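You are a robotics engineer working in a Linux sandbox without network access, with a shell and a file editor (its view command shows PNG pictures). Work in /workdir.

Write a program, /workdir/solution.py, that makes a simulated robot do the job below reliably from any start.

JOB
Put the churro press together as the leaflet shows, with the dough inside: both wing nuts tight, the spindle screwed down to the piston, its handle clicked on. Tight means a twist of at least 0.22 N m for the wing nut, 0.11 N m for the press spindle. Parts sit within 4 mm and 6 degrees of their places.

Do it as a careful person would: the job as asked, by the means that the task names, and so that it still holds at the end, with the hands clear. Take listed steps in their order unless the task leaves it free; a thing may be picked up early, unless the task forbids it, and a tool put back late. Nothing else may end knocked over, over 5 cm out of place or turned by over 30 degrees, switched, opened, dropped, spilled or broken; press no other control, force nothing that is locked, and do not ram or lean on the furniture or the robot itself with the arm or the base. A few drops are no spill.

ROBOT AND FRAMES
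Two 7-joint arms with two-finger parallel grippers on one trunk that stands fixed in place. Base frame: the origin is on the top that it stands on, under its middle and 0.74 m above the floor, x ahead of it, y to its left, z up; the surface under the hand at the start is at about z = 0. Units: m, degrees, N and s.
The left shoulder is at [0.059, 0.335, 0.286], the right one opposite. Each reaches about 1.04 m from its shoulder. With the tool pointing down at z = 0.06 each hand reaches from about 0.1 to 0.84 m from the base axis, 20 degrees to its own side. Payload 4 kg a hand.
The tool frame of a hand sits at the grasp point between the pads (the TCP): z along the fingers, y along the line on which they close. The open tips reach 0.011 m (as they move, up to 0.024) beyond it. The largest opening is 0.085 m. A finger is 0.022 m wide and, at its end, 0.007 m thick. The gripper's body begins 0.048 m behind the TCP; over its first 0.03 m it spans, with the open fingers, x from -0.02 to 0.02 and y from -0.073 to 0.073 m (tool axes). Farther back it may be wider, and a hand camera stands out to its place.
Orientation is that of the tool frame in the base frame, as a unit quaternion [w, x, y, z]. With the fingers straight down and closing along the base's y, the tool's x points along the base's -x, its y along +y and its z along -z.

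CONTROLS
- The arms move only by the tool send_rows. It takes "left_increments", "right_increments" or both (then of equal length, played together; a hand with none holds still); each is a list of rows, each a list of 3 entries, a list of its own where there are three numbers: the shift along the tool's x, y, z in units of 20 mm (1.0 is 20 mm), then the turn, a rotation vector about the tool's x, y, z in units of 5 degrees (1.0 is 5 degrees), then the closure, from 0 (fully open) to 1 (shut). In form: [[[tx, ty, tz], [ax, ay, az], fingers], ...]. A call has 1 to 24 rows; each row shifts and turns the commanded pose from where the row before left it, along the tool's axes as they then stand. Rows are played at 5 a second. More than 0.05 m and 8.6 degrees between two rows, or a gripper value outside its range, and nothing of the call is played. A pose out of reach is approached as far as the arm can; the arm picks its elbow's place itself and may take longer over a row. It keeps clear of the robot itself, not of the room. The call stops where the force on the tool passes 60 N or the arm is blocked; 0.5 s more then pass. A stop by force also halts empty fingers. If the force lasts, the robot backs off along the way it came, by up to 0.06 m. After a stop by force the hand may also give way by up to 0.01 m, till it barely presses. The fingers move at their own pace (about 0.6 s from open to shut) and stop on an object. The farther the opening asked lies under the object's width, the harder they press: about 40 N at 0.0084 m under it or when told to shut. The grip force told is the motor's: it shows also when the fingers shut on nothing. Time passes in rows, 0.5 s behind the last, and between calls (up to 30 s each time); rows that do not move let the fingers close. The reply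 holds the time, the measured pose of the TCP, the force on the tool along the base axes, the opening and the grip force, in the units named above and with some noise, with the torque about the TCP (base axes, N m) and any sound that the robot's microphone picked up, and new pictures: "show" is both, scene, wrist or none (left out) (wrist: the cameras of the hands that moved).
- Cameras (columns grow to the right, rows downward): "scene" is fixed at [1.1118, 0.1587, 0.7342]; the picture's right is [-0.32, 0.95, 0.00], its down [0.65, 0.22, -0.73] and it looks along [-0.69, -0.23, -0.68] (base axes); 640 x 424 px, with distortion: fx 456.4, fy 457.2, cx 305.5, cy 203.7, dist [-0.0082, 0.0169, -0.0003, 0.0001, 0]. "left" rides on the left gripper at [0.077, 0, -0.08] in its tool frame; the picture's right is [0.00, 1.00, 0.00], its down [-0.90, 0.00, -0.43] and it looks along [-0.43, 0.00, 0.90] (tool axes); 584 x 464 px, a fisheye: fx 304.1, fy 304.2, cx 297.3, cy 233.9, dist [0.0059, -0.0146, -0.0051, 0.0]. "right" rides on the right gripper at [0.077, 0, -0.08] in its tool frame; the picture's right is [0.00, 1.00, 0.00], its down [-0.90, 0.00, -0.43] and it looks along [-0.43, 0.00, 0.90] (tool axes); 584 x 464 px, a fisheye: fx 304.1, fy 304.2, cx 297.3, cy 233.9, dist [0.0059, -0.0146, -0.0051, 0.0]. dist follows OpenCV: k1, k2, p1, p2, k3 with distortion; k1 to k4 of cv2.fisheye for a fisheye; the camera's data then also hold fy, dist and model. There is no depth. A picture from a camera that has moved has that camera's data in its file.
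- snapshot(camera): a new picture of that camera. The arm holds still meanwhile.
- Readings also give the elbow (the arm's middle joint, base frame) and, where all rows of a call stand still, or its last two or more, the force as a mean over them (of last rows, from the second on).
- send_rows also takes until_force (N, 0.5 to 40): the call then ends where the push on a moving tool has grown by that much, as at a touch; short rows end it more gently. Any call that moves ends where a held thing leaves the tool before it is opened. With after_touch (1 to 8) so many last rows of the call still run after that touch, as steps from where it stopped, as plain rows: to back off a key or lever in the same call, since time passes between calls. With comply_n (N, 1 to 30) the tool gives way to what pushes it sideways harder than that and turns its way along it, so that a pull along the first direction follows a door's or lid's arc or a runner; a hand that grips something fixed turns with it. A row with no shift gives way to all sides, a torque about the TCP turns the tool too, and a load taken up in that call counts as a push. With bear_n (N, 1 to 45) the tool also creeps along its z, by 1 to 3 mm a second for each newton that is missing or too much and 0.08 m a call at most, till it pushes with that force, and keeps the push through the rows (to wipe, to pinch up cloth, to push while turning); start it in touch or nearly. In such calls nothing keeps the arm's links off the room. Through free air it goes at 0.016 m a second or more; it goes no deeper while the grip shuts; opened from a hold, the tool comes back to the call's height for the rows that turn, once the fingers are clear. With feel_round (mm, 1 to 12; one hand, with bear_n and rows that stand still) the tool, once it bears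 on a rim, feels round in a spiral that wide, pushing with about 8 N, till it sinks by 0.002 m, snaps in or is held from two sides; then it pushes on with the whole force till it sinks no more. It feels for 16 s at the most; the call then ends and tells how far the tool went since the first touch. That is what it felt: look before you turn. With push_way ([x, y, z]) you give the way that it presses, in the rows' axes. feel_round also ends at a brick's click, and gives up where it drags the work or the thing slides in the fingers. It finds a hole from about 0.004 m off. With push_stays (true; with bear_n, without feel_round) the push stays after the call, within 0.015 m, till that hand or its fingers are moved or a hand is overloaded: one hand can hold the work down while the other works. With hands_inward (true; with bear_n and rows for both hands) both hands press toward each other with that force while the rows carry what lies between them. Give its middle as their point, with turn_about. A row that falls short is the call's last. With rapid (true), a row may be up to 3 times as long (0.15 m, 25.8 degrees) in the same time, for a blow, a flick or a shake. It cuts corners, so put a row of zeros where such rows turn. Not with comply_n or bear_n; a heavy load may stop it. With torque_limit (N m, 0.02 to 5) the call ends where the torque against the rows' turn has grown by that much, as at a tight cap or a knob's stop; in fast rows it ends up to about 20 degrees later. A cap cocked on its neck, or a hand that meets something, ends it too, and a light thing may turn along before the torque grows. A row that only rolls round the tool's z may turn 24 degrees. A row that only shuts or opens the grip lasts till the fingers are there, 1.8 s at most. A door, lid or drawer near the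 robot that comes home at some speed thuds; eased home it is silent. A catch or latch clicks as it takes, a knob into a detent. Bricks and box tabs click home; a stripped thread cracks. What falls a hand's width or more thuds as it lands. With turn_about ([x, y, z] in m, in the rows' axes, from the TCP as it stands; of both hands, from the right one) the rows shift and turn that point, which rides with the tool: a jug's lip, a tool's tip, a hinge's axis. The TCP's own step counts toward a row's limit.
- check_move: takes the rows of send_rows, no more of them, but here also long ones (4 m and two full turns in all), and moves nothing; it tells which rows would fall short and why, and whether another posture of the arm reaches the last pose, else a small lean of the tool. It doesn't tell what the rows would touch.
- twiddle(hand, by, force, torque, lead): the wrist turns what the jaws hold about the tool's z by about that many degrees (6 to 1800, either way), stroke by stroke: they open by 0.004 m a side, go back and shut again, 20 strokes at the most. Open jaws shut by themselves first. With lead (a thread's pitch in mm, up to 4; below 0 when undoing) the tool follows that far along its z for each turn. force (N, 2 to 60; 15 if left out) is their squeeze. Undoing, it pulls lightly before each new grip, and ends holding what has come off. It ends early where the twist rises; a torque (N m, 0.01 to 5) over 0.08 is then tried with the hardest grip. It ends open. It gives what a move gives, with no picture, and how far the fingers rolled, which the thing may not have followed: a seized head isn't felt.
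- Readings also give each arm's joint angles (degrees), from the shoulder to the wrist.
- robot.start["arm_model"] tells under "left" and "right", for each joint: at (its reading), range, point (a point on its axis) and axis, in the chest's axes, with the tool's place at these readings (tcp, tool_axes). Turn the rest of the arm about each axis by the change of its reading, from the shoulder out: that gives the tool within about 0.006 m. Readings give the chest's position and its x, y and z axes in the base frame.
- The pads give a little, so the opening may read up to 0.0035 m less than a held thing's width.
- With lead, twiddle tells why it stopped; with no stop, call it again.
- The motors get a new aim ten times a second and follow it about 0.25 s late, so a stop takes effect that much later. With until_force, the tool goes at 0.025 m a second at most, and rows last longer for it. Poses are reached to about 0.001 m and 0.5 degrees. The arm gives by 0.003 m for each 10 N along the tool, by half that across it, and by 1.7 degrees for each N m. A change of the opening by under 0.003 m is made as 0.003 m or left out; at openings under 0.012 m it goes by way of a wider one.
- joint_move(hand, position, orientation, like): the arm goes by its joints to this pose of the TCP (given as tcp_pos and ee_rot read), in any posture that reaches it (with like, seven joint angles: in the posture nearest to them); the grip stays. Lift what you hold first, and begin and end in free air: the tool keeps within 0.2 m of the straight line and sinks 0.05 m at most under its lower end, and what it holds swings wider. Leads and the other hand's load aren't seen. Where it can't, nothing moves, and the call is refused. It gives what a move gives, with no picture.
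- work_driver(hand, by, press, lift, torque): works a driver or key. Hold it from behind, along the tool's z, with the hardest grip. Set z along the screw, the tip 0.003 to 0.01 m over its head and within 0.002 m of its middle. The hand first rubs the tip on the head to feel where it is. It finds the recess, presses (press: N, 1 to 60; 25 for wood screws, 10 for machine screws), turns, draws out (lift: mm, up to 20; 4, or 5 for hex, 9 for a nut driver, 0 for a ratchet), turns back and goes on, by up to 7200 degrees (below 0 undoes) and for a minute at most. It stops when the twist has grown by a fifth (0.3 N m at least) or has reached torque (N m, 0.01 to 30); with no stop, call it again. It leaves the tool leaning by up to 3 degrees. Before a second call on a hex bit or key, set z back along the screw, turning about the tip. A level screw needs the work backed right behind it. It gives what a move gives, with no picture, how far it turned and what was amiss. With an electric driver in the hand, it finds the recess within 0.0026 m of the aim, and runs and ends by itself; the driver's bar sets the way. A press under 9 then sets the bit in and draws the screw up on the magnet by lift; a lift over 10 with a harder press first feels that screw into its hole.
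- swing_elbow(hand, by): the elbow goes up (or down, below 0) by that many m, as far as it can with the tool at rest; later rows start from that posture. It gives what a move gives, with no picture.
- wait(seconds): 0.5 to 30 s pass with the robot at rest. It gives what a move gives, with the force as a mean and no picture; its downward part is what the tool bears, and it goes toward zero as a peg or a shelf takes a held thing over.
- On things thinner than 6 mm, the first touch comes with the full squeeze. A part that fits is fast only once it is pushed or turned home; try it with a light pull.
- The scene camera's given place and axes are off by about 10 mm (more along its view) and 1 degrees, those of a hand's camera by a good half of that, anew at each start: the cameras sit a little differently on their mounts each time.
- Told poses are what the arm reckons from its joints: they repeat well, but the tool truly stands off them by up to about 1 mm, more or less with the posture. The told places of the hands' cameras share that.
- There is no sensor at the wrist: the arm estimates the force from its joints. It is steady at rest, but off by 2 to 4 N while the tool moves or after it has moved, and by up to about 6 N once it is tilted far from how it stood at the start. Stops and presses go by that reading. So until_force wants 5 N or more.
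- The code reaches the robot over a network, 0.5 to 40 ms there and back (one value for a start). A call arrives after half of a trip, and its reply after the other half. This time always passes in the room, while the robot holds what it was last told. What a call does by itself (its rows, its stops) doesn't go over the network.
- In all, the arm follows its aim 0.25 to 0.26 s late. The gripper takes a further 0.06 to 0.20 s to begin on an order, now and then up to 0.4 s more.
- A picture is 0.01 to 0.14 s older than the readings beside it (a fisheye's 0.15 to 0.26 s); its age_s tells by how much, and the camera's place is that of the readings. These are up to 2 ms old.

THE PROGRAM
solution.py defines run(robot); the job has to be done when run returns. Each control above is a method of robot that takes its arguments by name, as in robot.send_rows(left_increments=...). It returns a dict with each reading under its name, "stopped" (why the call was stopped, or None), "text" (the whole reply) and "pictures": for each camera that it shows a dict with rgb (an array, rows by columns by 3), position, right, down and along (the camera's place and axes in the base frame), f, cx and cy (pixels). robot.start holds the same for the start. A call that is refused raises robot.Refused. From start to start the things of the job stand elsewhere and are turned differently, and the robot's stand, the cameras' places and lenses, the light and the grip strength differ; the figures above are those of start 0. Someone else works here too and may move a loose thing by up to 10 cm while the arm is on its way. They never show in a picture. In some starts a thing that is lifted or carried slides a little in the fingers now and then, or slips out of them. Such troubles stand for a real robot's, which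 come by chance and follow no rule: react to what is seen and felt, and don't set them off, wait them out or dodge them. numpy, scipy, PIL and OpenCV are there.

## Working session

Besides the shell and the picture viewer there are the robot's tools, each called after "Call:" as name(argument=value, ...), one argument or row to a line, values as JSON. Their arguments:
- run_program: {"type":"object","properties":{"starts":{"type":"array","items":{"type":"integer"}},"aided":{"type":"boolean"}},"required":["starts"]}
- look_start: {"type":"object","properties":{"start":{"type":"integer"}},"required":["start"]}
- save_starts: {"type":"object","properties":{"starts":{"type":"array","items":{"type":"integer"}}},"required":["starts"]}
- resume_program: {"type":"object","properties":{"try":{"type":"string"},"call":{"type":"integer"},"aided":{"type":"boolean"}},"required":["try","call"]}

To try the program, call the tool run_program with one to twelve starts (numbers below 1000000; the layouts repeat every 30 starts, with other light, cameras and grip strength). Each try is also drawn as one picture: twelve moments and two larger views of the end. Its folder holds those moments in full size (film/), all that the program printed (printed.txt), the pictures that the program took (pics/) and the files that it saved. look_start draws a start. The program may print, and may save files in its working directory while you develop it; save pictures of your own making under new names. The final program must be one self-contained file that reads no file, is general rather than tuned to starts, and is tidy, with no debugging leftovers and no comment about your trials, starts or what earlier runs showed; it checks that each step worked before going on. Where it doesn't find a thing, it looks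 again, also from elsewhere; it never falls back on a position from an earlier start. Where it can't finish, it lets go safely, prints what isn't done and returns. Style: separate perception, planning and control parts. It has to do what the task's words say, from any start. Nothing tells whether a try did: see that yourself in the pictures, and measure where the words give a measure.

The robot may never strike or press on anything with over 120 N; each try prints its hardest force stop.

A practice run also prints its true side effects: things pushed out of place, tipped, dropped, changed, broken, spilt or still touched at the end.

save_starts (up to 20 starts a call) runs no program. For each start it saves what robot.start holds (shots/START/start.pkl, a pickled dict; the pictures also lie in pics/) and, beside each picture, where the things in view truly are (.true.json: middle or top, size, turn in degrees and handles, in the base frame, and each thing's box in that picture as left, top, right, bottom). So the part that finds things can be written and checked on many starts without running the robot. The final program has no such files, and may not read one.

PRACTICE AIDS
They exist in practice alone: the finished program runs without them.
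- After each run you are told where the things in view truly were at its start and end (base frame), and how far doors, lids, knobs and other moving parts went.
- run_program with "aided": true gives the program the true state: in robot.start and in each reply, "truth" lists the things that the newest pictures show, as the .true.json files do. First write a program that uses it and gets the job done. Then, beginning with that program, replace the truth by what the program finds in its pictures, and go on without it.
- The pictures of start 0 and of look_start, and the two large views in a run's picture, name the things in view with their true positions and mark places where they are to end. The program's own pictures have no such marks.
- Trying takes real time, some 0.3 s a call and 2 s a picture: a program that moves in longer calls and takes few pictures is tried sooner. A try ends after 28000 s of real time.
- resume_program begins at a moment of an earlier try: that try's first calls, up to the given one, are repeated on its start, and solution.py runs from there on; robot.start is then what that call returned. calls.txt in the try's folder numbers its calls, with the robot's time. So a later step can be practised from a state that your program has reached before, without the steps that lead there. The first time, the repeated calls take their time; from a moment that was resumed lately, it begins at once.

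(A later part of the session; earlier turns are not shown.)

```bash
cd /workdir; cat src/3_planning.py src/4_control.py
```

```text
# ======================================================================================================
# Planning
# ======================================================================================================

WRIST = 0.3095                    # from the TCP back to the wrist
NEAREST, FARTHEST = 0.26, 0.72    # from the shoulder to the wrist
MOST_ROLL = 140
LEANS = (0, 8, 16, 24, -8, -16)   # above 0 the camera rises over the part and the wrist draws away from it
OVER_LOOSE_PARTS = 0.115
OVER_EVERYTHING = 0.37
ROW_LENGTH, ROW_TURN = 0.04, 8.0


def yaw_of(tool):
    return np.degrees(np.arctan2(-tool[0, 1], tool[1, 1]))


def straight(start, goal, pace=ROW_LENGTH, spin=None, turn_pace=ROW_TURN):
    """Poses a row apart from start to goal; spin is the turn about the vertical, by default the shorter way."""
    spin = wrap(yaw_of(goal) - yaw_of(start)) if spin is None else spin
    rest = Rotation.from_matrix((inv(start) @ turn("z", -spin) @ goal)[:3, :3]).as_rotvec()
    way = goal[:3, 3] - start[:3, 3]
    count = int(max(1, np.ceil(norm(way) / pace - 1e-6), np.ceil((abs(spin) + np.degrees(norm(rest))) / turn_pace - 1e-6)))
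    return [frame(start[:3, 3] + share * way, (turn("z", share * spin) @ start @ nudge([0, 0, 0, *share * rest]))[:3, :3])
            for share in np.arange(1, count + 1) / count]


class Reach:
    """Where one arm gets with its elbow up. Roll is the hand's turn away from the middle of its last joint."""

    def __init__(self, shoulder):
        self.shoulder = shoulder

    def to_wrist(self, tool):
        return carry(tool, (0, 0, -WRIST)) - self.shoulder

    def bearing(self, tool):
        x, y, _ = self.to_wrist(tool)
        return np.degrees(np.arctan2(y, x))

    def roll(self, tool):
        return wrap(yaw_of(tool) - self.bearing(tool) - 180)

    def pointing_down(self, place, roll=0):
        return shift(*place) @ turn("z", self.bearing(shift(*place) @ DOWN) + 180 + roll) @ DOWN

    def strain(self, tool):
        """0 where the arm is at ease, infinite where it does not get."""
        stretch, roll = norm(self.to_wrist(tool)), abs(self.roll(tool))
        if not NEAREST <= stretch <= FARTHEST or roll > MOST_ROLL:
            return np.inf
        return (max(0, 0.30 - stretch, stretch - 0.67) / 0.025) ** 2 + (roll / MOST_ROLL) ** 4

    def within(self, tool):
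        """The pose itself, or the nearest one at its height that is in reach."""
        way = self.to_wrist(tool)
        low, high = (np.sqrt(max(limit ** 2 - way[2] ** 2, 0.01)) for limit in (NEAREST - 0.005, FARTHEST + 0.005))
        return shift(*way[:2] * (np.clip(norm(way[:2]), low, high) / norm(way[:2]) - 1)) @ tool

    def route(self, start, goal, carried, obstacles, lowest=0):
        """Up, across and down, as low as the obstacles allow. carried holds things in the tool frame."""
        spin = self.roll(goal) - self.roll(start) + wrap(self.bearing(goal) - self.bearing(start))
        if norm(goal[:2, 3] - start[:2, 3]) < 0.008 and apart(start, goal)[1] < 3:
            return [self.within(pose) for pose in straight(start, goal)]
        hangs = start[2, 3] - carry(start, surfaces(carried))[:, 2].min()
        z = max(start[2, 3], goal[2, 3], lowest, OVER_LOOSE_PARTS + hangs)
        while True:
            across = [self.within(pose) for pose in straight(at_height(start, z), at_height(goal, z), spin=spin)]
            if z > OVER_EVERYTHING or all(clearance(moved(carried, pose), obstacles) > 0.02 for pose in across):
                break
            z += 0.015
        up, down = straight(start, at_height(start, z)), straight(at_height(goal, z), goal)
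        return [*map(self.within, up), *across, *map(self.within, down)]


def holding(part, lean):
    """The pose of the tool in the frame of the part that it holds."""
    tips = (part.tips + 11 * abs(np.sin(np.radians(lean)))) * MM
    return shift(z=tips) @ DOWN @ turn("y", lean) @ shift(z=-tip_reach(part.width * MM))


def open_gap(part):
    return (part.width + part.spread) * MM


def crowding(part, tool, obstacles):
    """0 where the open hand has room at this pose, infinite where it would touch something."""
    room = clearance([Thing(gripper(open_gap(part)), tool)], obstacles)
    return np.inf if room < 3 * MM else (max(0, 0.016 - room) / 0.004) ** 2


@dataclass
class Plan:
    """One way of carrying a part to the stand: yaw is its heading as it is taken, way_round that on the stand."""
    cost: float
    side: str
    thing: Thing
    lean: float
    yaw: float
    way_round: float


def passing_height(part, bench):
    """The height (mm) at which the part's foot is clear of all that is on the stand."""
    return max(surfaces(bench.press().values())[:, 2].max() / MM, part.entry) + 15


def placings(part, bench, reach, hold):
    """The cost of each way round at which the part can be put on the stand with this hold, the cheapest first."""
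    press, costs = surfaces(bench.press().values()), []
    for way_round in part.ways_round:
        high, low = (bench.seat(part, height) @ turn("z", way_round) @ hold
                     for height in (passing_height(part, bench), part.release))
        cost = max(reach.strain(high), reach.strain(low))
        if cost < np.inf:
            costs.append((cost + crowding(part, low, press), way_round))
    return sorted(costs)


def plans(part, thing, bench, reaches):
    """The ways of carrying this thing to its place."""
    obstacles, found = surfaces(bench.things(without=thing)), []
    yaws = range(0, 360, 15) if part.model.is_round else heading(thing.pose) + np.array([0, 180])
    for (side, reach), lean in product(reaches.items(), LEANS):
        hold = holding(part, lean)
        place_cost, way_round = min(placings(part, bench, reach, hold), default=(np.inf, 0))
        for yaw in yaws if place_cost < np.inf else ():
            tool = facing(thing, yaw) @ hold
            cost = max(reach.strain(tool), reach.strain(raised(tool, 0.05)))
            if cost < np.inf:
                cost += crowding(part, tool, obstacles) + place_cost + (abs(lean) / 8) * (1 if lean > 0 else 1.6)
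                found.append(Plan(cost, side, thing, lean, yaw, way_round))
    return [plan for plan in found if plan.cost < np.inf]


# ======================================================================================================
# Arm control
# ======================================================================================================

class Link:
    """The line to the robot, with its newest readings and all that it has heard."""

    def __init__(self, robot):
        self.robot, self.readings, self.sounds = robot, robot.start, []

    def call(self, control, **arguments):
        try:
            reply = getattr(self.robot, control)(**arguments)
        except self.robot.Refused as refusal:
            raise Setback(f"{control} was refused: {refusal}") from None
        if "left_tcp_pos" in reply:
            self.readings = reply
        self.sounds += [line for line in reply["text"].splitlines() if line.startswith("heard")]
        return reply


class Arm:
    """One arm with its gripper and camera. aim is the pose it was last told, load what it holds, in the tool frame."""

    def __init__(self, link, side):
        self.link, self.side = link, side
        start = link.readings
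        chest = frame(start["chest position"], np.transpose(start["chest axes"]))
        self.reach = Reach(carry(chest, start["arm_model"][side]["point"][1]))
        self.camera = Camera(start["pictures"][side])
        self.aim, self.gap, self.load = self.pose, FULL_GAP, None

    def reading(self, name):
        return self.link.readings[f"{self.side}_{name}"]

    @property
    def pose(self):
        return frame(self.reading("tcp_pos"), Rotation.from_quat(np.roll(self.reading("ee_rot"), -1)).as_matrix())

    @property
    def held(self):
        """A list of what it holds, in the base frame."""
        return moved([self.load], self.pose) if self.load else []

    def view(self, picture):
        return View(picture, self.camera, Thing(jaws(self.reading("finger_gap")), self.pose))

    def look(self):
        return self.view(self.link.call("snapshot", camera=self.side)["pictures"][self.side])

    def rows(self, poses):
        closure = float(np.clip(1 - self.gap / FULL_GAP, 0, 1))
        steps = [inv(before) @ after for before, after in zip([self.aim, *poses], poses)]
        return {f"{self.side}_increments": [
            [(step[:3, 3] / 0.02).tolist(), (Rotation.from_matrix(step[:3, :3]).as_rotvec(degrees=True) / 5).tolist(), closure]
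            for step in steps]}

    def play(self, poses, **options):
        """Sends the tool through these poses, one a row. Gives the reason if it was stopped."""
        for first in range(0, len(poses), 24):
            batch = poses[first:first + 24]
            stopped = self.link.call("send_rows", **self.rows(batch), **options)["stopped"]
            if stopped:
                way = batch[-1][:3, 3] - self.aim[:3, 3]
                if "row's line" in stopped and norm(way) > 0:
                    self.aim = shift(*way * ((self.pose[:3, 3] - self.aim[:3, 3]) @ way) / (way @ way)) @ self.aim
                else:
                    self.aim = self.pose
                if self.load and "left the tool" in stopped:
                    raise Slipped("it slipped out of the fingers")
                return stopped
            self.aim = batch[-1]
        return None

    def rest(self, rows=2):
        self.play([self.aim] * rows)

    def follow(self, poses):
        """Moves through free air and comes to rest."""
        stopped = self.play([*poses, poses[-1], poses[-1]])
        if stopped:
            raise Setback(stopped)
        distance, angle = apart(self.pose, poses[-1])
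        if distance > 4 * MM or angle > 3:
            self.aim = self.pose
            raise Setback(f"the {self.side} hand fell short by {distance / MM:.0f} mm and {angle:.0f} degrees")

    def move(self, goal):
        self.follow(straight(self.aim, goal, 0.03))

    def travel(self, goal, obstacles, lowest=0):
        carried = [Thing(gripper(self.reading("finger_gap") if self.load else self.gap), np.eye(4))]
        self.follow(self.reach.route(self.aim, goal, carried + [self.load] * bool(self.load), obstacles, lowest))

    def lower(self, goal, force):
        """Goes slowly to the goal. Tells whether it touched something before."""
        return bool(self.play([*straight(self.aim, goal, 4 * MM), goal], until_force=force))

    def press(self, force, rows, **options):
        """Pushes straight down with this force for some rows."""
        stopped = self.play([self.aim] * rows, bear_n=force, push_way=(-self.aim[2, :3]).tolist(), **options)
        if not stopped:
            self.aim = raised(self.pose, -max(0, self.reading("contact_force")[2]) / 1500)

    def go_by_joints(self, goal, like):
        orientation = np.roll(Rotation.from_matrix(goal[:3, :3]).as_quat(), 1)
        stopped = self.link.call("joint_move", hand=self.side, position=goal[:3, 3].tolist(),
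                                 orientation=orientation.tolist(), like=list(like))["stopped"]
        self.aim = self.pose if stopped else goal

    def rise(self, by):
        """Draws straight up out of contact, then tells the arm its pose anew, which is in doubt after a touch."""
        self.play([self.reach.within(pose) for pose in straight(self.aim, raised(self.aim, by), 0.015)])
        self.go_by_joints(self.pose, self.reading("joint angles"))

    def raise_elbow(self):
        self.link.call("swing_elbow", hand=self.side, by=0.2)

    def set_fingers(self, gap):
        """Opens or shuts the fingers and gives the opening they come to."""
        self.gap = gap
        for _ in range(3):
            if not self.play([self.aim]):
                break
        return self.reading("finger_gap")

    def let_go(self, gap):
        self.load = None
        self.set_fingers(gap)

    def twist(self):
        """The torque against a clockwise turn, read at rest."""
        self.rest(1)
        return self.reading("torque")[2]
```

```bash
cd /workdir; cat src/5_job.py
```

```text
# ======================================================================================================
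# The job
# ======================================================================================================

PARK = np.array([0.27, 0.51, 0.42])
PARK_POSTURE = (-40, 0, 0, 90, 0, 90, 0)
ATTEMPTS = 5
STROKE_START, STROKE_END = 110, -70
SEATED_TWIST = 0.35     # N m; the readings stray by up to 0.15
NUT_TWIST = 0.48
SPINDLE_TWIST = 0.14    # the pads slip on the knob before it gets much tighter
WING_PLAY = 28          # degrees by which the pads slip round a nut's hub before they meet its wings
PROBES = [(0, 0), *((1.3 * MM * np.cos(a), 1.3 * MM * np.sin(a)) for a in np.radians([0, 180, 60, 240, 120, 300]))]


class Job:
    def __init__(self, robot):
        self.link = Link(robot)
        self.arms = {side: Arm(self.link, side) for side in SIDES}
        self.bench = Bench()
        self.arm = None
        self.calibrated = set()
        self.searched = set()
        self.taken_from = None
        self.axis = None
        self.done = []

    # Moving about

    def travel(self, goal, lowest=0):
        self.arm.travel(goal, surfaces(self.bench.things()), lowest)

    def parking_pose(self, arm):
        return arm.reach.pointing_down(PARK * (1, np.sign(arm.reach.shoulder[1]), 1))

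    def park(self):
        if self.arm:
            self.arm.gap = FULL_GAP
            self.travel(self.parking_pose(self.arm))
            self.arm = None

    def use(self, side):
        """Makes this arm the working one; the other goes out of the way."""
        if self.arm is not self.arms[side]:
            self.park()
            self.arm = self.arms[side]
        if side not in self.calibrated:
            self.calibrate()
        return self.arm

    def easiest_side(self, place):
        """The arm that gets to this place best with its fingers straight down."""
        def cost(arm):
            tool = arm.reach.pointing_down(place)
            return min(arm.reach.strain(tool), 100 + apart(tool, arm.reach.within(tool))[0]) - (arm is self.arm)
        return min(self.arms.values(), key=cost).side

    def look_down(self, place, z, roll=0):
        self.arm.gap = FULL_GAP
        self.travel(self.arm.reach.within(self.arm.reach.pointing_down((*place[:2], z), roll)))
        return self.arm.look()

    # Finding things

    def get_ready(self):
        """Parks both arms with their elbows up and finds the stand and the trays roughly."""
        pictures = self.link.readings["pictures"]
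        scene = Camera(pictures["scene"])
        views = [View(pictures["scene"], scene), *(arm.view(pictures[arm.side]) for arm in self.arms.values())]
        for arm in self.arms.values():
            if arm.aim[2, 3] < OVER_EVERYTHING - 0.01:
                arm.play(straight(arm.aim, at_height(arm.aim, OVER_EVERYTHING)))
            arm.go_by_joints(self.parking_pose(arm), PARK_POSTURE)
        views.append(View(self.link.call("snapshot", camera="scene")["pictures"]["scene"], scene))
        lookouts = [(arm, (x, y * np.sign(arm.reach.shoulder[1]), OVER_EVERYTHING))
                    for arm in self.arms.values() for x, y in ((0.55, 0.05), (0.5, 0.35))]
        while True:
            plates = [middle for middle, area in patches(views, "red", (0.45, 0), 0.5) if area > 0.009]
            self.bench.trays = [middle for middle, area in patches(views, "tray", (0.45, 0), 0.5)[:2] if area > 0.02]
            if (plates and len(self.bench.trays) == 2) or not lookouts:
                break
            arm, place = lookouts.pop()
            arm.follow(straight(arm.aim, arm.reach.within(arm.reach.pointing_down(place))))
            views.append(arm.look())
            arm.follow(straight(arm.aim, self.parking_pose(arm)))
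        if not plates:
            raise Stuck("the stand is nowhere to be seen")
        self.bench.stand = Thing(STAND, shift(*plates[0]))

    def calibrate(self):
        """Looks at the stand with the hand turned four ways to learn how the camera sits on its mount."""
        bench, sightings = self.bench, []
        z = surfaces(bench.press().values())[:, 2].max() + 0.06
        for roll in (-40, -120, 40, 120, 80, 0, -80, -130):
            view = self.look_down(bench.stand.place, z, roll)
            poses = propose(STAND, view, bench.stand.place, 0.12, 0, 2)
            stand = max((fit(Thing(STAND, pose), view, bench.parts_on(Thing(STAND, pose)), UNCALIBRATED) for pose in poses),
                        key=lambda thing: thing.worth)
            if stand.worth > GOOD_FIT:
                sightings = [(v, s) for v, s in sightings if norm(s.place - stand.place) < 0.035] + [(view, stand)]
                bench.stand = Thing(STAND, at_height(upright(facing(stand, heading(bench.stand.pose))), 0))
            if len(sightings) >= 4:
                stand, worth = calibrate(self.arm.camera, sightings[-4:], bench)
                if worth > GOOD_FIT:
                    bench.stand = stand
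                    self.calibrated.add(self.arm.side)
                    return
                self.arm.camera.mount = np.eye(4)
        raise Stuck(f"the {self.arm.side} camera does not make out the stand")

    def hunt(self, part):
        """Looks over the trays, then about the stand, until the part is found."""
        bench = self.bench
        shoulder = (self.arm or self.arms["right"]).reach.shoulder[:2]
        trays = sorted(bench.trays, key=lambda tray: (tuple(tray) in self.searched, norm(tray - shoulder)))
        for roll, centre in [(roll, centre) for roll in (0, 100, -100) for centre in [*trays, bench.stand.place[:2]]]:
            if any(thing.model is part.model for thing in bench.loose):
                return
            self.use(self.easiest_side((*centre, 0.2)))
            bench.survey(self.look_down(centre, 0.27, roll), centre, 0.2)
            self.searched.add(tuple(centre))
        if not any(thing.model is part.model for thing in bench.loose):
            raise Stuck(f"the {part.name} is nowhere to be seen")

    def look_at_press(self):
        view = self.arm.look()
        if not self.bench.see_stand(view, self.arm.held):
            raise Setback("the stand is not where it was")
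        return view

    # Taking a part

    def plan(self, part):
        self.hunt(part)
        reaches = {side: arm.reach for side, arm in self.arms.items()}
        found = [plan for thing in self.bench.loose if thing.model is part.model
                 for plan in plans(part, thing, self.bench, reaches)]

        def cost(plan):
            if self.arm is not self.arms[plan.side]:
                return plan.cost + 2
            return plan.cost + abs(wrap(plan.yaw - yaw_of(self.arm.aim))) / 500

        if not found:
            raise Stuck(f"neither hand gets at the {part.name}")
        return min(found, key=cost)

    def take(self, part):
        """Takes the part off its tray. Gives the plan by which it did."""
        plan = self.plan(part)
        arm = self.use(plan.side)
        arm.gap = open_gap(part)
        tool = facing(plan.thing, plan.yaw) @ holding(part, plan.lean)
        self.travel(arm.reach.within(at_height(tool, OVER_LOOSE_PARTS + 0.035)))
        arm.raise_elbow()
        self.bench.survey(arm.look(), plan.thing.place, 0.14)

        plan = self.plan(part)
        arm = self.use(plan.side)
        arm.gap = open_gap(part)
        hold, over = holding(part, plan.lean), part.model.height - part.tips * MM + 0.012
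        self.travel(raised(facing(plan.thing, plan.yaw) @ hold, over))
        thing = fit(plan.thing, arm.look(), self.bench.things(without=plan.thing), ON_TABLE)
        if thing.worth < GOOD_FIT:
            raise Setback("it is not where it was")
        pose = at_height(upright(facing(thing, plan.yaw)), TRAY_FLOOR)
        arm.move(raised(pose @ hold, over - 0.006))
        if arm.lower(pose @ hold, 8) and arm.pose[2, 3] > (pose @ hold)[2, 3] + 2.5 * MM:
            raise Setback("the fingers met something on their way down")
        self.grip(part)
        arm.load = Thing(part.model, inv(arm.pose) @ facing(thing, plan.yaw))
        arm.load.pose[1, 3] = 0
        self.bench.loose.remove(plan.thing)
        self.taken_from = pose
        self.see_load(arm.look())
        return plan

    def grip(self, part):
        """Shuts the fingers on the part; on a soft one in short steps, as they overshoot after a long one."""
        arm = self.arm
        for extra in (10, 4.5) if part.squeeze else ():
            arm.set_fingers((part.squeeze + extra) * MM)
        gap = arm.set_fingers(part.squeeze * MM)
        if part.squeeze:
            arm.rest()
            if arm.reading("grasp_force") < 0.6:
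                raise Setback("the fingers feel nothing")
        elif not -4 < gap / MM - part.width < 2:
            raise Setback(f"the fingers closed to {gap / MM:.1f} mm")

    def see_load(self, view):
        """Brings up to date how the part lies in the fingers."""
        arm = self.arm
        thing = fit(arm.held[0], view, (), IN_HAND)
        slid = fit(arm.held[0], view, (), LOOSELY)
        if slid.worth > thing.worth + 0.12:
            thing = fit(slid, view, (), LOOSELY)
        if thing.worth > GOOD_FIT:
            arm.load = Thing(thing.model, inv(arm.pose) @ thing.pose, thing.worth)
        return thing.worth > GOOD_FIT

    # Putting it on the stand

    def tool_for(self, part, height, way_round):
        return self.bench.seat(part, height) @ turn("z", way_round) @ inv(self.arm.load.pose)

    def line_up(self, part, way_round):
        """Looks at the stand, the part's guide and the part in the fingers."""
        view, bench = self.look_at_press(), self.bench
        self.see_load(view)
        for guide in bench.fitted:
            if guide.name == part.guide:
                thing = bench.see_part(guide, view, IN_HAND, self.arm.held)
                if thing.worth > 0.65 and share_shown(thing, view, self.arm.held) > 0.4:
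                    bench.fitted[guide] = inv(bench.stand.pose) @ thing.pose

    def put_in(self, part, way_round):
        """Carries the held part over its place and lowers it in, without letting go."""
        arm, bench = self.arm, self.bench
        height = passing_height(part, bench)
        for _ in range(3):
            before = bench.stand.pose
            self.travel(arm.reach.within(self.tool_for(part, height + 10, way_round)))
            self.line_up(part, way_round)
            if apart(before, bench.stand.pose)[0] < 0.01:
                break
            way_round = min(placings(part, bench, arm.reach, inv(arm.load.pose)), default=(0, way_round))[1]
        arm.move(self.tool_for(part, height, way_round))
        for probe in PROBES if part.on_dough else PROBES[:3]:
            arm.move(self.tool_for(part, part.entry + 12, way_round))
            self.line_up(part, way_round)
            arm.move(shift(*probe) @ self.tool_for(part, part.entry + 5, way_round))
            goal = shift(*probe) @ self.tool_for(part, part.release, way_round)
            touched = arm.lower(goal if part.on_dough else raised(goal, -6 * MM), 6 if part.on_dough else 7)
            far_enough = goal[2, 3] + min(5, (part.entry - part.release) / 2) * MM
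            if touched and not part.on_dough and arm.pose[2, 3] > far_enough:
                arm.press(10, 3, feel_round=4)
            if arm.pose[2, 3] < far_enough:
                return
            arm.rise(self.tool_for(part, part.entry + 12, way_round)[2, 3] - arm.aim[2, 3])
        raise Setback("it does not go in")

    def note_fitted(self, part, height):
        stand = self.bench.stand.pose
        way_round = heading(self.arm.held[0].pose) - heading(stand)
        self.bench.fitted[part] = inv(stand) @ self.bench.seat(part, height) @ turn("z", way_round)

    def withdraw(self, part):
        """Lets go and draws the hand up till it is clear of the press."""
        arm = self.arm
        arm.let_go(open_gap(part))
        top = surfaces(self.bench.press().values())[:, 2].max()
        arm.rise(top + 0.045 - arm.aim[2, 3])

    def confirm(self, part, height):
        """Looks whether the part sits in its place at this height, if need be from other sides."""
        bench = self.bench
        for roll in (None, 0, 90, -90):
            if roll is not None:
                self.look_down(bench.seat(part, 0)[:3, 3], surfaces(bench.press().values())[:, 2].max() + 0.045, roll)
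            view = self.look_at_press()
            thing = bench.see_part(part, view, ON_PRESS)
            off = inv(bench.seat(part, height)) @ thing.pose
            if thing.worth * min(1, 2 * likeness(thing, view, ())) > GOOD_FIT and norm(off[:3, 3]) < 3.5 * MM:
                bench.fitted[part] = inv(bench.stand.pose) @ thing.pose
                return
        raise Setback("it is not seen in its place")

    # Screwing and clicking

    def grip_on_press(self, part, roll):
        """Takes hold of a part that sits on the press, with the fingers straight down and about this roll."""
        bench = self.bench
        hold = holding(part, 0)
        arm = self.use(self.easiest_side((bench.press()[part.name].pose @ hold)[:3, 3]))

        def tool():
            thing = bench.press()[part.name]
            return upright(facing(thing, yaw_of(arm.reach.pointing_down(thing.place, roll)))) @ hold

        arm.gap = open_gap(part)
        over = part.model.height - part.tips * MM + 0.012
        self.travel(arm.reach.within(raised(tool(), over)))
        thing = bench.see_part(part, self.look_at_press(), ON_PRESS)
        if thing.worth > GOOD_FIT:
            bench.fitted[part] = inv(bench.stand.pose) @ thing.pose
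        arm.move(raised(tool(), over - 0.006))
        if arm.lower(tool(), 8) and arm.pose[2, 3] > tool()[2, 3] + 2.5 * MM:
            raise Setback("the fingers met something on their way down")
        self.grip(part)
        arm.load = Thing(part.model, inv(hold))

    def roll(self, degrees, pace, z=None, **options):
        """Turns the tool clockwise about its upright axis. Tells whether it was stopped."""
        aim = self.arm.aim
        goal = shift(*self.axis, aim[2, 3] if z is None else z) @ turn("z", yaw_of(aim) - degrees) @ DOWN
        return bool(self.arm.play(straight(aim, goal, spin=-degrees, turn_pace=pace), **options))

    def screw(self, part):
        """Screws the held part down, half a turn at a stroke, until it is tight."""
        arm, bench = self.arm, self.bench
        self.axis = arm.aim[:2, 3]
        start = bench.fitted[part][2, 3]
        grip_height = arm.aim[2, 3] - start
        to_go = (start / MM - part.seat) / part.pitch * 360
        turned, free, binds = 0, [], 0
        tighten = self.tighten_nut if part.model is NUT else self.tighten_spindle

        def height(degrees):
            return max(part.seat * MM, start - degrees / 360 * part.pitch * MM)

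        while turned < to_go + 900 and binds < 4:
            before = arm.reach.roll(arm.aim)
            if before < STROKE_END + 3:
                load = arm.load
                arm.let_go(open_gap(part) + 0.01 * (part.model is NUT))
                self.roll(-180, 23)
                self.grip(part)
                arm.load = load
                continue
            stroke = before - STROKE_END
            stopped = self.roll(stroke, 23 if turned + stroke < to_go - 200 else 12, grip_height + height(turned + stroke),
                                torque_limit=SEATED_TWIST)
            turned += before - arm.reach.roll(arm.aim)
            self.note_fitted(part, height(turned) / MM)
            binds += stopped
            if not stopped:
                free.append(arm.reading("torque")[2])
            seated = turned > to_go + 270 or (stopped and height(turned) < (part.seat + 2.5) * MM)
            if seated and tighten(np.median(free or [0.08])):
                self.note_fitted(part, part.seat)
                twist = arm.twist()
                arm.let_go(open_gap(part))
                if twist - arm.twist() > part.twist:
                    return
                break
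        raise Setback("it does not get tight")

    def tighten_nut(self, free):
        """Turns on in small steps till the pads drive the wings hard enough. Tells whether they did."""
        arm = self.arm
        for step in (8, 8, *[3] * 13):
            self.roll(step, 8)
            if arm.twist() - free > NUT_TWIST:
                arm.load = Thing(NUT, turn("z", -WING_PLAY) @ arm.load.pose)
                return True
        return False

    def tighten_spindle(self, free):
        """Turns on with the pads slipping on the knob. Tells whether that took a twist."""
        twists = []
        for _ in range(2):
            self.roll(12, 6)
            twists.append(self.arm.twist() - free)
        return np.mean(twists) > SPINDLE_TWIST

    def click(self, part):
        """Presses on the handle's hub with shut fingers until it is heard to snap."""
        bench = self.bench
        place = bench.seat(part, part.release)[:3, 3] + (0, 0, part.model.height + tip_reach(0))
        arm = self.use(self.easiest_side(place))
        arm.gap = 0
        self.travel(arm.reach.within(arm.reach.pointing_down(place + (0, 0, 0.025))))
        self.look_at_press()
        tool = arm.reach.pointing_down((*bench.seat(part, 0)[:2, 3], place[2]))
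        arm.move(raised(tool, 0.008))
        arm.lower(raised(tool, -0.008), 6)
        for force in (14, 24, 34, 45, 45):
            if self.snapped():
                break
            arm.press(force, 8)
        arm.rise(0.04 + arm.pose[2, 3] - arm.aim[2, 3])
        if not self.snapped():
            raise Setback("it was not heard to click")

    def snapped(self):
        return any("snap" in sound or "click" in sound for sound in self.link.sounds)

    # The steps

    def fit_part(self, part):
        bench = self.bench
        self.link.sounds.clear()
        if part not in bench.fitted:
            plan = self.take(part)
            self.put_in(part, plan.way_round)
            self.note_fitted(part, part.release if part.pitch else part.seat)
            if not part.pitch or plan.lean:
                self.withdraw(part)
                self.confirm(part, part.release if part.pitch else part.seat)
        if part.pitch:
            if not self.arm.load:
                self.grip_on_press(part, STROKE_START - 90 * (part.model is NUT))
            self.screw(part)
            self.withdraw(part)
        elif part.model is HANDLE:
            self.click(part)
            self.arm.set_fingers(FULL_GAP)
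        else:
            return
        self.confirm(part, part.seat)

    def put_back(self, part):
        """Sets the held part down where it was taken."""
        arm = self.arm
        tool = self.taken_from @ inv(arm.load.pose)
        self.travel(arm.reach.within(raised(tool, 0.015)))
        arm.lower(raised(tool, -0.008 * (not part.squeeze)), 6)

    def recover(self, part):
        """Frees the hand after a setback and sees whether the part is still on the press."""
        arm, bench = self.arm, self.bench
        if arm and arm.load and part not in bench.fitted and arm.reading("finger_gap") > (part.width - 6) * MM:
            with suppress(Setback):
                arm.rise(0.02)
                self.put_back(part)
        if arm:
            arm.let_go(max(open_gap(part), arm.reading("finger_gap")))
            arm.rise(0.05)
        if part in bench.fitted:
            try:
                self.confirm(part, bench.fitted[part][2, 3] / MM)
            except Setback:
                del bench.fitted[part]

    def run(self):
        self.get_ready()
        for part in PARTS:
            for _ in range(ATTEMPTS):
                try:
                    self.fit_part(part)
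                    break
                except Setback as setback:
                    print(f"{part.name}: {setback}")
                    self.recover(part)
            else:
                raise Stuck(f"the {part.name} could not be fitted")
            self.done.append(part)
            print(f"{part.name}: done")


def run(robot):
    job = Job(robot)
    try:
        job.run()
    except (Stuck, Setback) as reason:
        print(f"Giving up: {reason}. Not done:", ", ".join(part.name for part in PARTS if part not in job.done))
    job.park()
```

```bash
cd /workdir; for f in tum nov lf3 l1 dd inject hook P; do echo "=== $f"; cat dev/$f.py; done; ls dev runs
```

```text
=== tum
from scipy.ndimage import gaussian_filter
SEARCH_RADIUS = 0.035


def aspects(model):
    """Turns about its middle that bring each side of the model to the top."""
    middle = (rims(model).min(0) + rims(model).max(0)) / 2
    for polar in range(0, 181, 12):
        count = 1 if model.is_round else max(1, round(14 * np.sin(np.radians(polar))))
        yield from (turn("x", polar) @ turn("z", 180 * k / count) @ shift(*-middle) for k in range(count))


def towards(origin, goal):
    """A frame at the origin whose z points at the goal."""
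    return frame(origin, Rotation.align_vectors([np.subtract(goal, origin)], [(0, 0, 1)])[0].as_matrix())


def lengths(points, eye):
    """How much of an outline (mm) each of its points stands for; lines that an eye sees close together count once."""
    rays = (points - eye) / norm(points - eye, axis=1, keepdims=True)
    gaps = (2 - 2 * rays @ rays.T) * (norm(points - eye, axis=1, keepdims=True) / SIG) ** 2
    return 2.5 * SIG / MM / np.exp(-gaps / 2).sum(1)


def propose_fallen(model, view, spot, count):
    """The likeliest poses in any attitude near a spot on whatever the thing lies on."""
    size = np.ptp(rims(model), axis=0)
    sight = towards(spot + (0, 0, size.min() / 2), view.eye)
    distance, step = norm(view.eye - sight[:3, 3]), max(1 * MM, size.max() / 70)
    rim = int(0.8 * norm(size) / step)
    image, inside = view.top_view(square_grid((0, 0), SEARCH_RADIUS + rim * step, step), sight)
    width = len(image) - 2 * rim
    colour = model.shapes[0].colour
    edges = np.float32(edge_directions(image)) * inside
    edges = gaussian_filter(edges, (0, 1, 1)) - 0.7 * gaussian_filter(edges, (0, 3, 3))
    paint = has_colour(image, colour) * inside if colour else np.zeros(inside.shape, np.float32)
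    windows = sliding_window_view(np.array([*edges, paint]), (width, width), axis=(1, 2))
    found = []
    for aspect in aspects(model):
        eye = carry(inv(aspect), (0, 0, distance))
        points, tangents = near_edges(model, eye)
        weights = lengths(points, eye)
        body = 0.75 * carry(aspect, rims(model))[::max(1, len(rims(model)) // 20)]
        for yaw in np.linspace(0, 360, int(np.clip(700 * size.max(), 36, 90)), endpoint=False):
            pose = turn("z", yaw) @ aspect
            height = -(carry(pose, rims(model)) @ sight[2, :3]).min()
            if height > max(size.min() / 2 + 0.02, size[2] / 2 + 0.012):
                continue
            rise = (height - size.min() / 2) / sight[2, 2]

            def cells(own):
                return own[:, :2] * (distance / (distance - rise - own[:, 2:]) / step)

            at = cells(carry(pose, points))
            along = cells(carry(pose, points + 1e-4 * tangents)) - at
            angle = 2 * np.arctan2(along[:, 1], along[:, 0])
            i, j = np.clip(np.rint(at).astype(int) + rim, 0, 2 * rim).T
            score = -np.tensordot(np.float32(weights * [np.cos(angle), np.sin(angle)]), windows[:2, i, j]) / weights.sum()
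            score = (score - BASE) * weights.sum() ** POWER
            if colour:
                i, j = np.clip(np.rint(cells(carry(turn("z", yaw), body))).astype(int) + rim, 0, 2 * rim).T
                score *= 0.5 + windows[2, i, j].mean(0)
            cell = np.unravel_index(np.argmax(score), score.shape)
            offset = (np.array(cell) - width // 2) * step * (distance - rise) / distance
            found.append((score[cell], offset, rise, pose))
    poses = []
    for score, offset, rise, pose in sorted(found, key=lambda entry: -entry[0]):
        pose = sight @ towards((*offset, rise), (0, 0, distance)) @ pose
        if not any(alike(model, pose, other) for other in poses):
            poses.append(pose)
        if len(poses) == count:
            break
    return poses


def alike(model, a, b):
    """Whether two poses of a model are nearly the same."""
    between = inv(a) @ b
    return norm(between[:3, 3]) < 0.008 and slant(between) < 20 and (model.is_round or abs(wrap(2 * heading(between))) < 40)


def fit_to_all(thing, views, others):
    """The thing, moved in all six ways so that its outline lies on the edges of all these views."""
    slack = TUMBLED * [1, 1, 1, 1, 1, not thing.model.is_round]
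    traces = [trace(fit(thing, view, others, TUMBLED), view, others) for view in views]
    values = np.zeros(6)
    for tolerance in (4, 1, 0.6, 0.6):
        values = solve(lambda v: np.concatenate([t.misses(thing.pose @ nudge(v)) for t in traces]),
                       np.concatenate([t.weights for t in traces]), slack, values, tolerance)
        fitted = Thing(thing.model, thing.pose @ nudge(values))
        traces = [trace(fitted, view, others) for view in views]
    hits = np.concatenate([(np.abs(t.misses(fitted.pose)) < 1.1) * np.minimum(1, 3 * t.weights) for t in traces])
    weights = np.concatenate([lengths(carry(fitted.pose, t.points), t.view.eye) for t in traces])
    fitted.worth = np.average(hits, weights=weights) if len(hits) > 2 * FEWEST_POINTS else 0
    return fitted, round(weights.sum() / len(views))

BASE, POWER = 0.05, 0.5
TUMBLED = np.array([0.008, 0.008, 0.008, 0.15, 0.15, 0.15])
SIG=2.2*MM


def merit(entry):
    return (entry[0].worth - 0.35) * entry[1]

def polish(entry, views, others):
    for _ in range(2):
        thing = entry[0]
        starts = [thing.pose @ nudge(sign * 0.12 * np.eye(6)[axis]) for axis in (3, 4) for sign in (-1, 1)]
        entry = max(entry, *(fit_to_all(Thing(thing.model, pose), views, others) for pose in starts), key=merit)
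    return entry
=== nov
def novelties(before, now, known):
    """Places on the table where the second view shows something that the first did not, the plainest first."""
    step = 3 * MM
    grid = square_grid((0.45, 0), 0.6, step)
    plane = shift(z=0.015)
    (old, inside), (new, _) = before.top_view(grid, plane), now.top_view(grid, plane)
    old, new = (np.log(cv2.GaussianBlur(image, (0, 0), 0.8) + 0.05) for image in (old, new))
    change = new - old
    change = norm(change - np.median(change[inside], 0), axis=2)
    old_relief, new_relief = (norm(image - cv2.GaussianBlur(image, (0, 0), 8), axis=2) for image in (old, new))
    points = np.insert(grid.reshape(-1, 2), 2, plane[2, 3], 1)
    inside &= ~np.any([hides(thing, points, now.eye, GROW) for thing in known], 0).reshape(inside.shape)
    fresh = np.clip(np.minimum(change, new_relief) - THR, 0, 0.15) * inside
    fresh = cv2.GaussianBlur(fresh * (new_relief > REL*old_relief), (0, 0), 5)
    places = []
    while len(places) < 6 and fresh.max() > 0.002:
        cell = np.unravel_index(np.argmax(fresh), fresh.shape)
        places.append((grid[cell], fresh.max()))
        fresh[norm(grid - grid[cell], axis=2) < 0.06] = 0
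    return places
GROW=0.012;THR=0.06;REL=1.0
=== lf3
from P import *; import data,json,os
def steps(k): return Block((-210,210),(-96+17.8*k,-70+17.8*k),(33*k,33*k+33))
LEAFLET = Model((
    *(Block((-210, 210), (-97 + 0.53 * z, -95 + 0.53 * z), (0, z), "t" * (z in (1, 265)), "pale") for z in range(1, 266, 33)),
    *(Block((75, 165), (-97 + 0.53 * z, -95 + 0.53 * z), (0, z), "", "red") for z in (18, 62))))
ims=[];seen=set()
for run in sorted(glob.glob('/workdir/runs/02[2358]_*')):
    s=int(run.split('start')[1])
    if s in seen: continue
    seen.add(s); f=sorted(glob.glob(run+'/pics/*scene.png'))
    if not f: continue
    f=f[1] if '000' in f[0] and len(f)>1 else f[0]
    j=json.load(open(f[:-4]+'.json')); p=dict(j,rgb=cv2.imread(f)[...,::-1].copy()); p.setdefault('f',j.get('fx'))
    t=[t for t in data.start(s%30)[1] if t['name']=='leaflet'][0]
    v=View(p,Camera(p)); t0=time.time(); st=[t for t in data.start(s%30)[1] if t['name']=='stand'][0]['centre']
    d=np.r_[st[:2]-propose(STAND,v,st,0.06,0,1)[0][:2,3],0]; v.camera.mount=inv(v.told)@shift(*d)@v.told; print((d[:2]*1e3).round(),end=''); pose=propose(LEAFLET,v,(0.3,0),0.45,0,1,range(0,360,3))[0]
    e=inv(shift(*t['centre'][:2])@turn('z',t['yaw']))@pose; print(s,(e[:2,3]*1e3).round(),round(heading(e)),round(time.time()-t0,1))
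    if len(ims)<6:
        im=p['rgb'].copy()
        for sh in LEAFLET.shapes:
            for px in v.project(carry(pose,sh.lines('t')[0][0] if sh.edges else sh.face())) if not sh.edges else v.project(carry(pose,sh.lines('t')[1][0])): cv2.circle(im,tuple(np.rint(px).astype(int).tolist()),2,(255,0,255),-1)
        ims.append(im)

=== l1
from dd import *
exec(open('/workdir/dev/tum.py').read())
from multiprocessing import Pool
D=[r for r in drops() if r['truth'] and len(r['views'])==3]
MID={k:(rims(ALL_ROUND[m]).min(0)+rims(ALL_ROUND[m]).max(0))/2 for k,m in MODELS.items() if m in ALL_ROUND}
def one(k):
    r=D[k]; t=r['truth']; m=ALL_ROUND[MODELS[r['model']]]; vs=[wview(v) for v in r['views']]; rng=np.random.default_rng(k)
    oth=[Thing(MODELS[n],p) for n,p in r['bench'] if n=='stand']
    floor=0.004 if t['foot_top_z'][0]<0.02 else t['foot_top_z'][0]
    spot=np.array([*(t['centre'][:2]+rng.uniform(-0.02,0.02,2)),floor]); t0=time.time()
    hyp=[(vi,i,p) for vi in (0,1,2) for i,p in enumerate(propose_fallen(m,vs[vi],spot,8))]; t1=time.time()
    res=[(*fit_to_all(Thing(m,p),vs,oth),vi,i) for vi,i,p in hyp]; t2=time.time()
    res.sort(key=lambda x:-merit(x)); top=[]
    for x in res:
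        if len(top)<3 and not any(alike(m,x[0].pose,y[0].pose) for y in top): top.append(x)
    res=sorted([(*polish(x[:2],vs,oth),*x[2:]) for x in top],key=lambda x:-merit(x)); b=res[0][0]; t2=time.time()
    def e(b): return norm(carry(b.pose,MID[r['model']])-t['centre'])*1e3, slant(b.pose)
    alt=next((x for x in res if not alike(m,x[0].pose,b.pose)),res[-1])
    s=f"{k:2d} {r['id']:5s} {r['model']:8s} z{t['foot_top_z'][0]*1e3:3.0f} tilt {t['tilt']:3.0f} -> {e(b)[1]:3.0f} err {e(b)[0]:4.1f} q{b.worth:.2f} n{res[0][1]} from {res[0][2:]} | alt {e(alt[0])[1]:3.0f} err {e(alt[0])[0]:4.1f} q{alt[0].worth:.2f} n{alt[1]} | {t1-t0:.0f}+{t2-t1:.0f}s"
    return s,[(x[0].pose,x[0].worth,x[1]) for x in res]
if __name__=='__main__':
    cv2.setNumThreads(1)
    ks=[k for k in sorted(range(len(D)),key=lambda k:D[k]['model']) if len(sys.argv)<2 or D[k]['model'] in sys.argv[1:]]
    out={}
    with Pool(2) as p:
        for k,(s,res) in zip(ks,p.imap(one,ks)): print(s,flush=True); out[k]=res
    pickle.dump(out,open('/workdir/dev/l1.pkl','wb'))
=== dd
import sys; sys.path.insert(0,'/workdir/dev')
from v import *
def unpng(p): return dict(p,rgb=cv2.imdecode(p['rgb'],1))
def wview(v):
    cam=Camera.__new__(Camera); cam.white=v['white']; cam.mount=v['mount']
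    return View(unpng(v['pic']),cam,Thing(jaws(0.0852),v['hand']))
def drops(pre='025'):
    out=[]
    for p in sorted(glob.glob(f'/workdir/runs/{pre}_*/drops.pkl')):
        for i,r in enumerate(pickle.load(open(p,'rb'))):
            r['id']=p.split('/')[3][9:]+':'+str(i); out.append(r)
    return out
def crop(view,c,half=0.05,size=240):
    px=view.project(np.array([c]))[0]; h=max(half*304/norm(view.eye-c),28); s=size/(2*h)
    M=np.array([[s,0,-(px[0]-h)*s],[0,s,-(px[1]-h)*s]])
    return cv2.warpAffine(np.clip(view.image**0.6*230,0,255).astype(np.uint8),M,(size,size),flags=cv2.INTER_CUBIC),M
if __name__=='__main__':
    ims=[]
    for r in sorted(drops(),key=lambda r:r['model']):
        if r['truth'] and r['truth']['tilt']>8 and len(r['views'])>1:
            im,_=crop(wview(r['views'][1]),r['truth']['centre'],0.65*max(r['truth']['size'])); cv2.putText(im,f"{r['id']} {r['model']} {r['truth']['tilt']}",(3,12),0,0.45,(255,255,0)); ims.append(im)
    save(ims,7)
=== inject


# ---- practice only: opens the fingers at a given row of a carry ----
_play0=Arm.play
def _play(self,poses,**o):
    k=_S.get('drop')
    if k is None or not self.load or o: return _play0(self,poses,**o)
    if k>=len(poses): _S['drop']=k-len(poses); return _play0(self,poses,**o)
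    _S['drop']=None; poses=poses[:k+3]
    while len(poses)>24: _play0(self,poses[:10]); poses=poses[10:]; k-=10
    rows=self.rows(poses); self.gap=min(FULL_GAP,self.reading('finger_gap')+0.02)
    for r in list(rows.values())[0][k:]: r[2]=float(np.clip(1-self.gap/FULL_GAP,0,1))
    self.link.call('send_rows',**rows); self.aim=poses[-1]; self.rest(3); _w('      DROP at',(poses[min(k,len(poses)-1)][:3,3]*1e3).round())
    raise Slipped('it was dropped for practice')
Arm.play=_play
=== hook


# ---- development hook (not part of the final program) ----
import sys, pickle, time, traceback
_N={'churro press stand':STAND,'star nozzle':NOZZLE,'press barrel':BARREL,'churro dough plug':DOUGH,'press piston':PISTON,'press crossbar':CROSSBAR,'wing nut':NUT,'press spindle':SPINDLE,'press handle':HANDLE}
_NM={STAND:'stand',NOZZLE:'nozzle',BARREL:'barrel',DOUGH:'dough',PISTON:'piston',CROSSBAR:'crossbar',NUT:'nut',SPINDLE:'spindle',HANDLE:'handle'}
_S=dict(truth=[],n=0,fits=[],pics={},t=0)
_log=open('log.txt','w')
def _w(*a): print(*a,file=_log,flush=True)
def _where(k=3):
    fs=[f.name for f in traceback.extract_stack()[:-2] if f.name not in('<genexpr>','<listcomp>','<lambda>','_call','_fit','run','_run','<module>')]
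    return '.'.join(fs[-k:])
_call0=Link.call
def _call(self,control,**a):
    r=_call0(self,control,**a); _S['n']+=1
    if r.get('truth') is not None: _S['truth']=r['truth']
    side=a.get('hand') or a.get('camera') or ('left' if 'left_increments' in a else 'right'); l=self.readings
    if side=='scene' or control=='check_move': _w(_S['n'],control,side,r['text'][:200] if control=='check_move' else ''); return r
    T=frame(l[side+'_tcp_pos'],Rotation.from_quat(np.roll(l[side+'_ee_rot'],-1)).as_matrix())
    rows=a.get(side+'_increments'); opt=' '.join(f'{k}={v}' for k,v in a.items() if k in('until_force','bear_n','feel_round','torque_limit'))
    extra=' | '.join(x for x in r['text'].split('\n') if x.startswith('heard') or 'first touch' in x)
    if control!='snapshot':
        _w(f"{_S['n']} t{l['time_s']:.0f} {side[0].upper()} {_where()} {control if control!='send_rows' else len(rows)} {opt} p{(T[:3,3]*1e3).round(1).tolist()} y{yaw_of(T):.0f} J7 {l[side+'_joint angles'][6]:.0f} J3 {l[side+'_joint angles'][2]:.0f} e{l[side+'_elbow'][2]:.2f} F{l[side+'_contact_force']} T{l[side+'_torque'][2]} g{l[side+'_finger_gap']*1e3:.1f}/{l[side+'_grasp_force']}",(r['stopped'] or '')[:110],extra)
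    else: _w(_S['n'],'snapshot',side,_where(2))
    return r
Link.call=_call
_fit0=fit
def _fit(thing,view,others,slack):
    out=_fit0(thing,view,others,slack); w=_where(2); m=thing.model
    tr=[t for t in _S['truth'] if _N.get(t['name']) is m]; e=''; tp=None
    if tr:
        c=carry(out.pose,(0,0,m.height/2)); t=min(tr,key=lambda t:norm(c-t['centre'])); tp=t
        e=f"err{((c[:2]-t['centre'][:2])*1e3).round(1).tolist()} z{out.place[2]*1e3-t['foot_top_z'][0]*1e3:.1f} yaw{wrap(2*(heading(out.pose)-t['yaw']))/2 if not m.is_round else 0:.1f} ttilt{t['tilt']}"
    if 'search' not in w or out.worth>0.5:
        d=inv(thing.pose)@out.pose
        _w(f"      fit {w} {_NM[m]} q{out.worth:.2f} at{(out.place*1e3).round(1).tolist()} h{heading(out.pose):.1f} tilt{slant(out.pose):.1f} moved{(d[:3,3]*1e3).round(1).tolist()} {e}")
    key=id(view.picture['rgb'])
    if key not in _S['pics']: _S['pics'][key]=(_S['n'],view.picture)
    _S['fits'].append(dict(n=_S['pics'][key][0],where=w,model=_NM[m],guess=thing.pose,pose=out.pose,worth=out.worth,slack=slack,mount=view.camera.mount.copy(),white=view.camera.white,
        hand=view.hand and view.hand.pose,gap=view.hand and 2*view.hand.model.shapes[3].low[1],others=[(_NM[o.model],o.pose) for o in others],truth=tp))
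    return out
fit=_fit
_cal0=calibrate
def calibrate(camera,sightings,bench):
    s,q=_cal0(camera,sightings,bench); m=camera.mount
    _w('      CAL',(s.place*1e3).round(1),round(heading(s.pose),1),'q%.2f'%q,(m[:3,3]*1e3).round(1),(Rotation.from_matrix(m[:3,:3]).as_rotvec()*1e3).round(1)); return s,q
_plan0=Job.plan
def _plan(self,part,*a):
    p=_plan0(self,part,*a); _w(f'      PLAN {part.name} {p.side} lean {p.lean} yaw {p.yaw:.0f} way {p.way_round} cost {p.cost:.1f} at {(p.thing.place*1e3).round()}'); return p
Job.plan=_plan
_print=print
def print(*a,**k):
    if 'file' in k: return _print(*a,**k)
    _print(*a); _print('>>>>',*a,file=_log,flush=True)
_run0=run
def run(robot):
    t0=time.time()
    try: _run0(robot)
    except BaseException:
        _w(traceback.format_exc()); _print(traceback.format_exc()[-900:])
    pics={n:dict(p,rgb=cv2.imencode('.png',p['rgb'])[1]) for n,p in _S['pics'].values()}
    pickle.dump(dict(fits=_S['fits'],pics=pics),open('fits.pkl','wb')); _w('real',round(time.time()-t0))
=== P
"""loads the sources for offline use, with drawing helpers"""
import pickle,glob,sys,time,types
src=''.join(open(f).read() for f in sorted(glob.glob('/workdir/src/[1-5]_*.py')))
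exec(compile(src,'sol','exec'),globals())
def q2R(q): return Rotation.from_quat([q[1],q[2],q[3],q[0]]).as_matrix()
def hand_of(l,h): return Thing(jaws(l[h+'_finger_gap']),frame(l[h+'_tcp_pos'],q2R(l[h+'_ee_rot'])))
MODELS=dict(stand=STAND,nozzle=NOZZLE,barrel=BARREL,dough=DOUGH,piston=PISTON,crossbar=CROSSBAR,nut=NUT,spindle=SPINDLE,handle=HANDLE)
def overlay(view,thing,others=(),size=400,text='',pad=12,span=2):
    t=trace(thing,view,others,span); uv=view.project(carry(thing.pose,t.points)) if len(t.points) else view.project(thing.place[None])
    c=(uv.min(0)+uv.max(0))/2; half=max(uv.max(0)-uv.min(0))/2+pad; s=size/2/half
    A=np.array([[-s,0,size/2+s*c[0]],[0,-s,size/2+s*c[1]]])
    im=cv2.warpAffine(view.image,A,(size,size),flags=cv2.INTER_CUBIC); im=(215*np.clip(im,0,1.25)**.75).astype('u1')
    if len(t.points):
        ok=(abs(t.misses(thing.pose))<1.1)&(t.weights>.15)
        for p,o in zip(uv@A[:,:2].T+A[:,2],ok): cv2.circle(im,(int(p[0]*16),int(p[1]*16)),20,(0,255,0) if o else (255,0,255),-1,cv2.LINE_AA,4)
    cv2.putText(im,text,(3,14),0,.45,(255,255,0),1,cv2.LINE_AA); return im
def sheet(ims,cols=4,out='/workdir/pics/t.png'):
    ims=list(ims)
    while len(ims)%cols: ims.append(ims[0]*0)
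    cv2.imwrite(out,np.vstack([np.hstack(ims[i:i+cols]) for i in range(0,len(ims),cols)])[...,::-1])
dev:
P.py
base.py
cam.py
col.py
crop.py
data.py
dd.py
e1.py
e10.py
e11.py
e12.py
e13.py
e14.py
e15.py
e2.py
e3.py
e4.py
e5.py
e6.py
e7.py
e8.py
e9.py
fast.py
fc.py
fit0.py
g3.pkl
geo.py
h1.py
hook.py
inject.py
ins.sh
l1.pkl
l1.py
l2.py
l3.py
l4.py
lf.py
lf2.py
lf3.py
lf4.py
n1.py
nov.py
reach.py
refit.py
shape.py
show.py
slides.py
sp.py
stats.py
t1.py
t2.py
t3.py
t4.py
t5.py
t6.py
t7.py
tight.py
tum.py
v.py
x1.py
x2.py
x3.py
x4.py
x5.py

runs:
002_start1
004_start0
005_start3
006_start3
007_start3
008_start3
009_start3
010_start3
011_start3
012_start3
013_start3
014_start3
015_start3
016_start3
017_start3
018_start3
019_start3
020_start16
020_start22
021_start3
022_start0
022_start10
022_start12
022_start16
022_start2
022_start20
022_start22
022_start25
022_start27
022_start4
022_start5
022_start8
023_start11
023_start13
023_start14
023_start15
023_start17
023_start18
023_start19
023_start21
023_start23
023_start6
023_start7
023_start9
024_start3
025_start1
025_start20
025_start24
025_start26
025_start28
025_start29
025_start3
025_start8
026_start16
026_start20
026_start3
026_start8
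027_start3
028_start31
028_start33
028_start37
028_start39
028_start41
028_start44
028_start45
028_start48
028_start54
028_start56
028_start58
028_start59
029_start48
```

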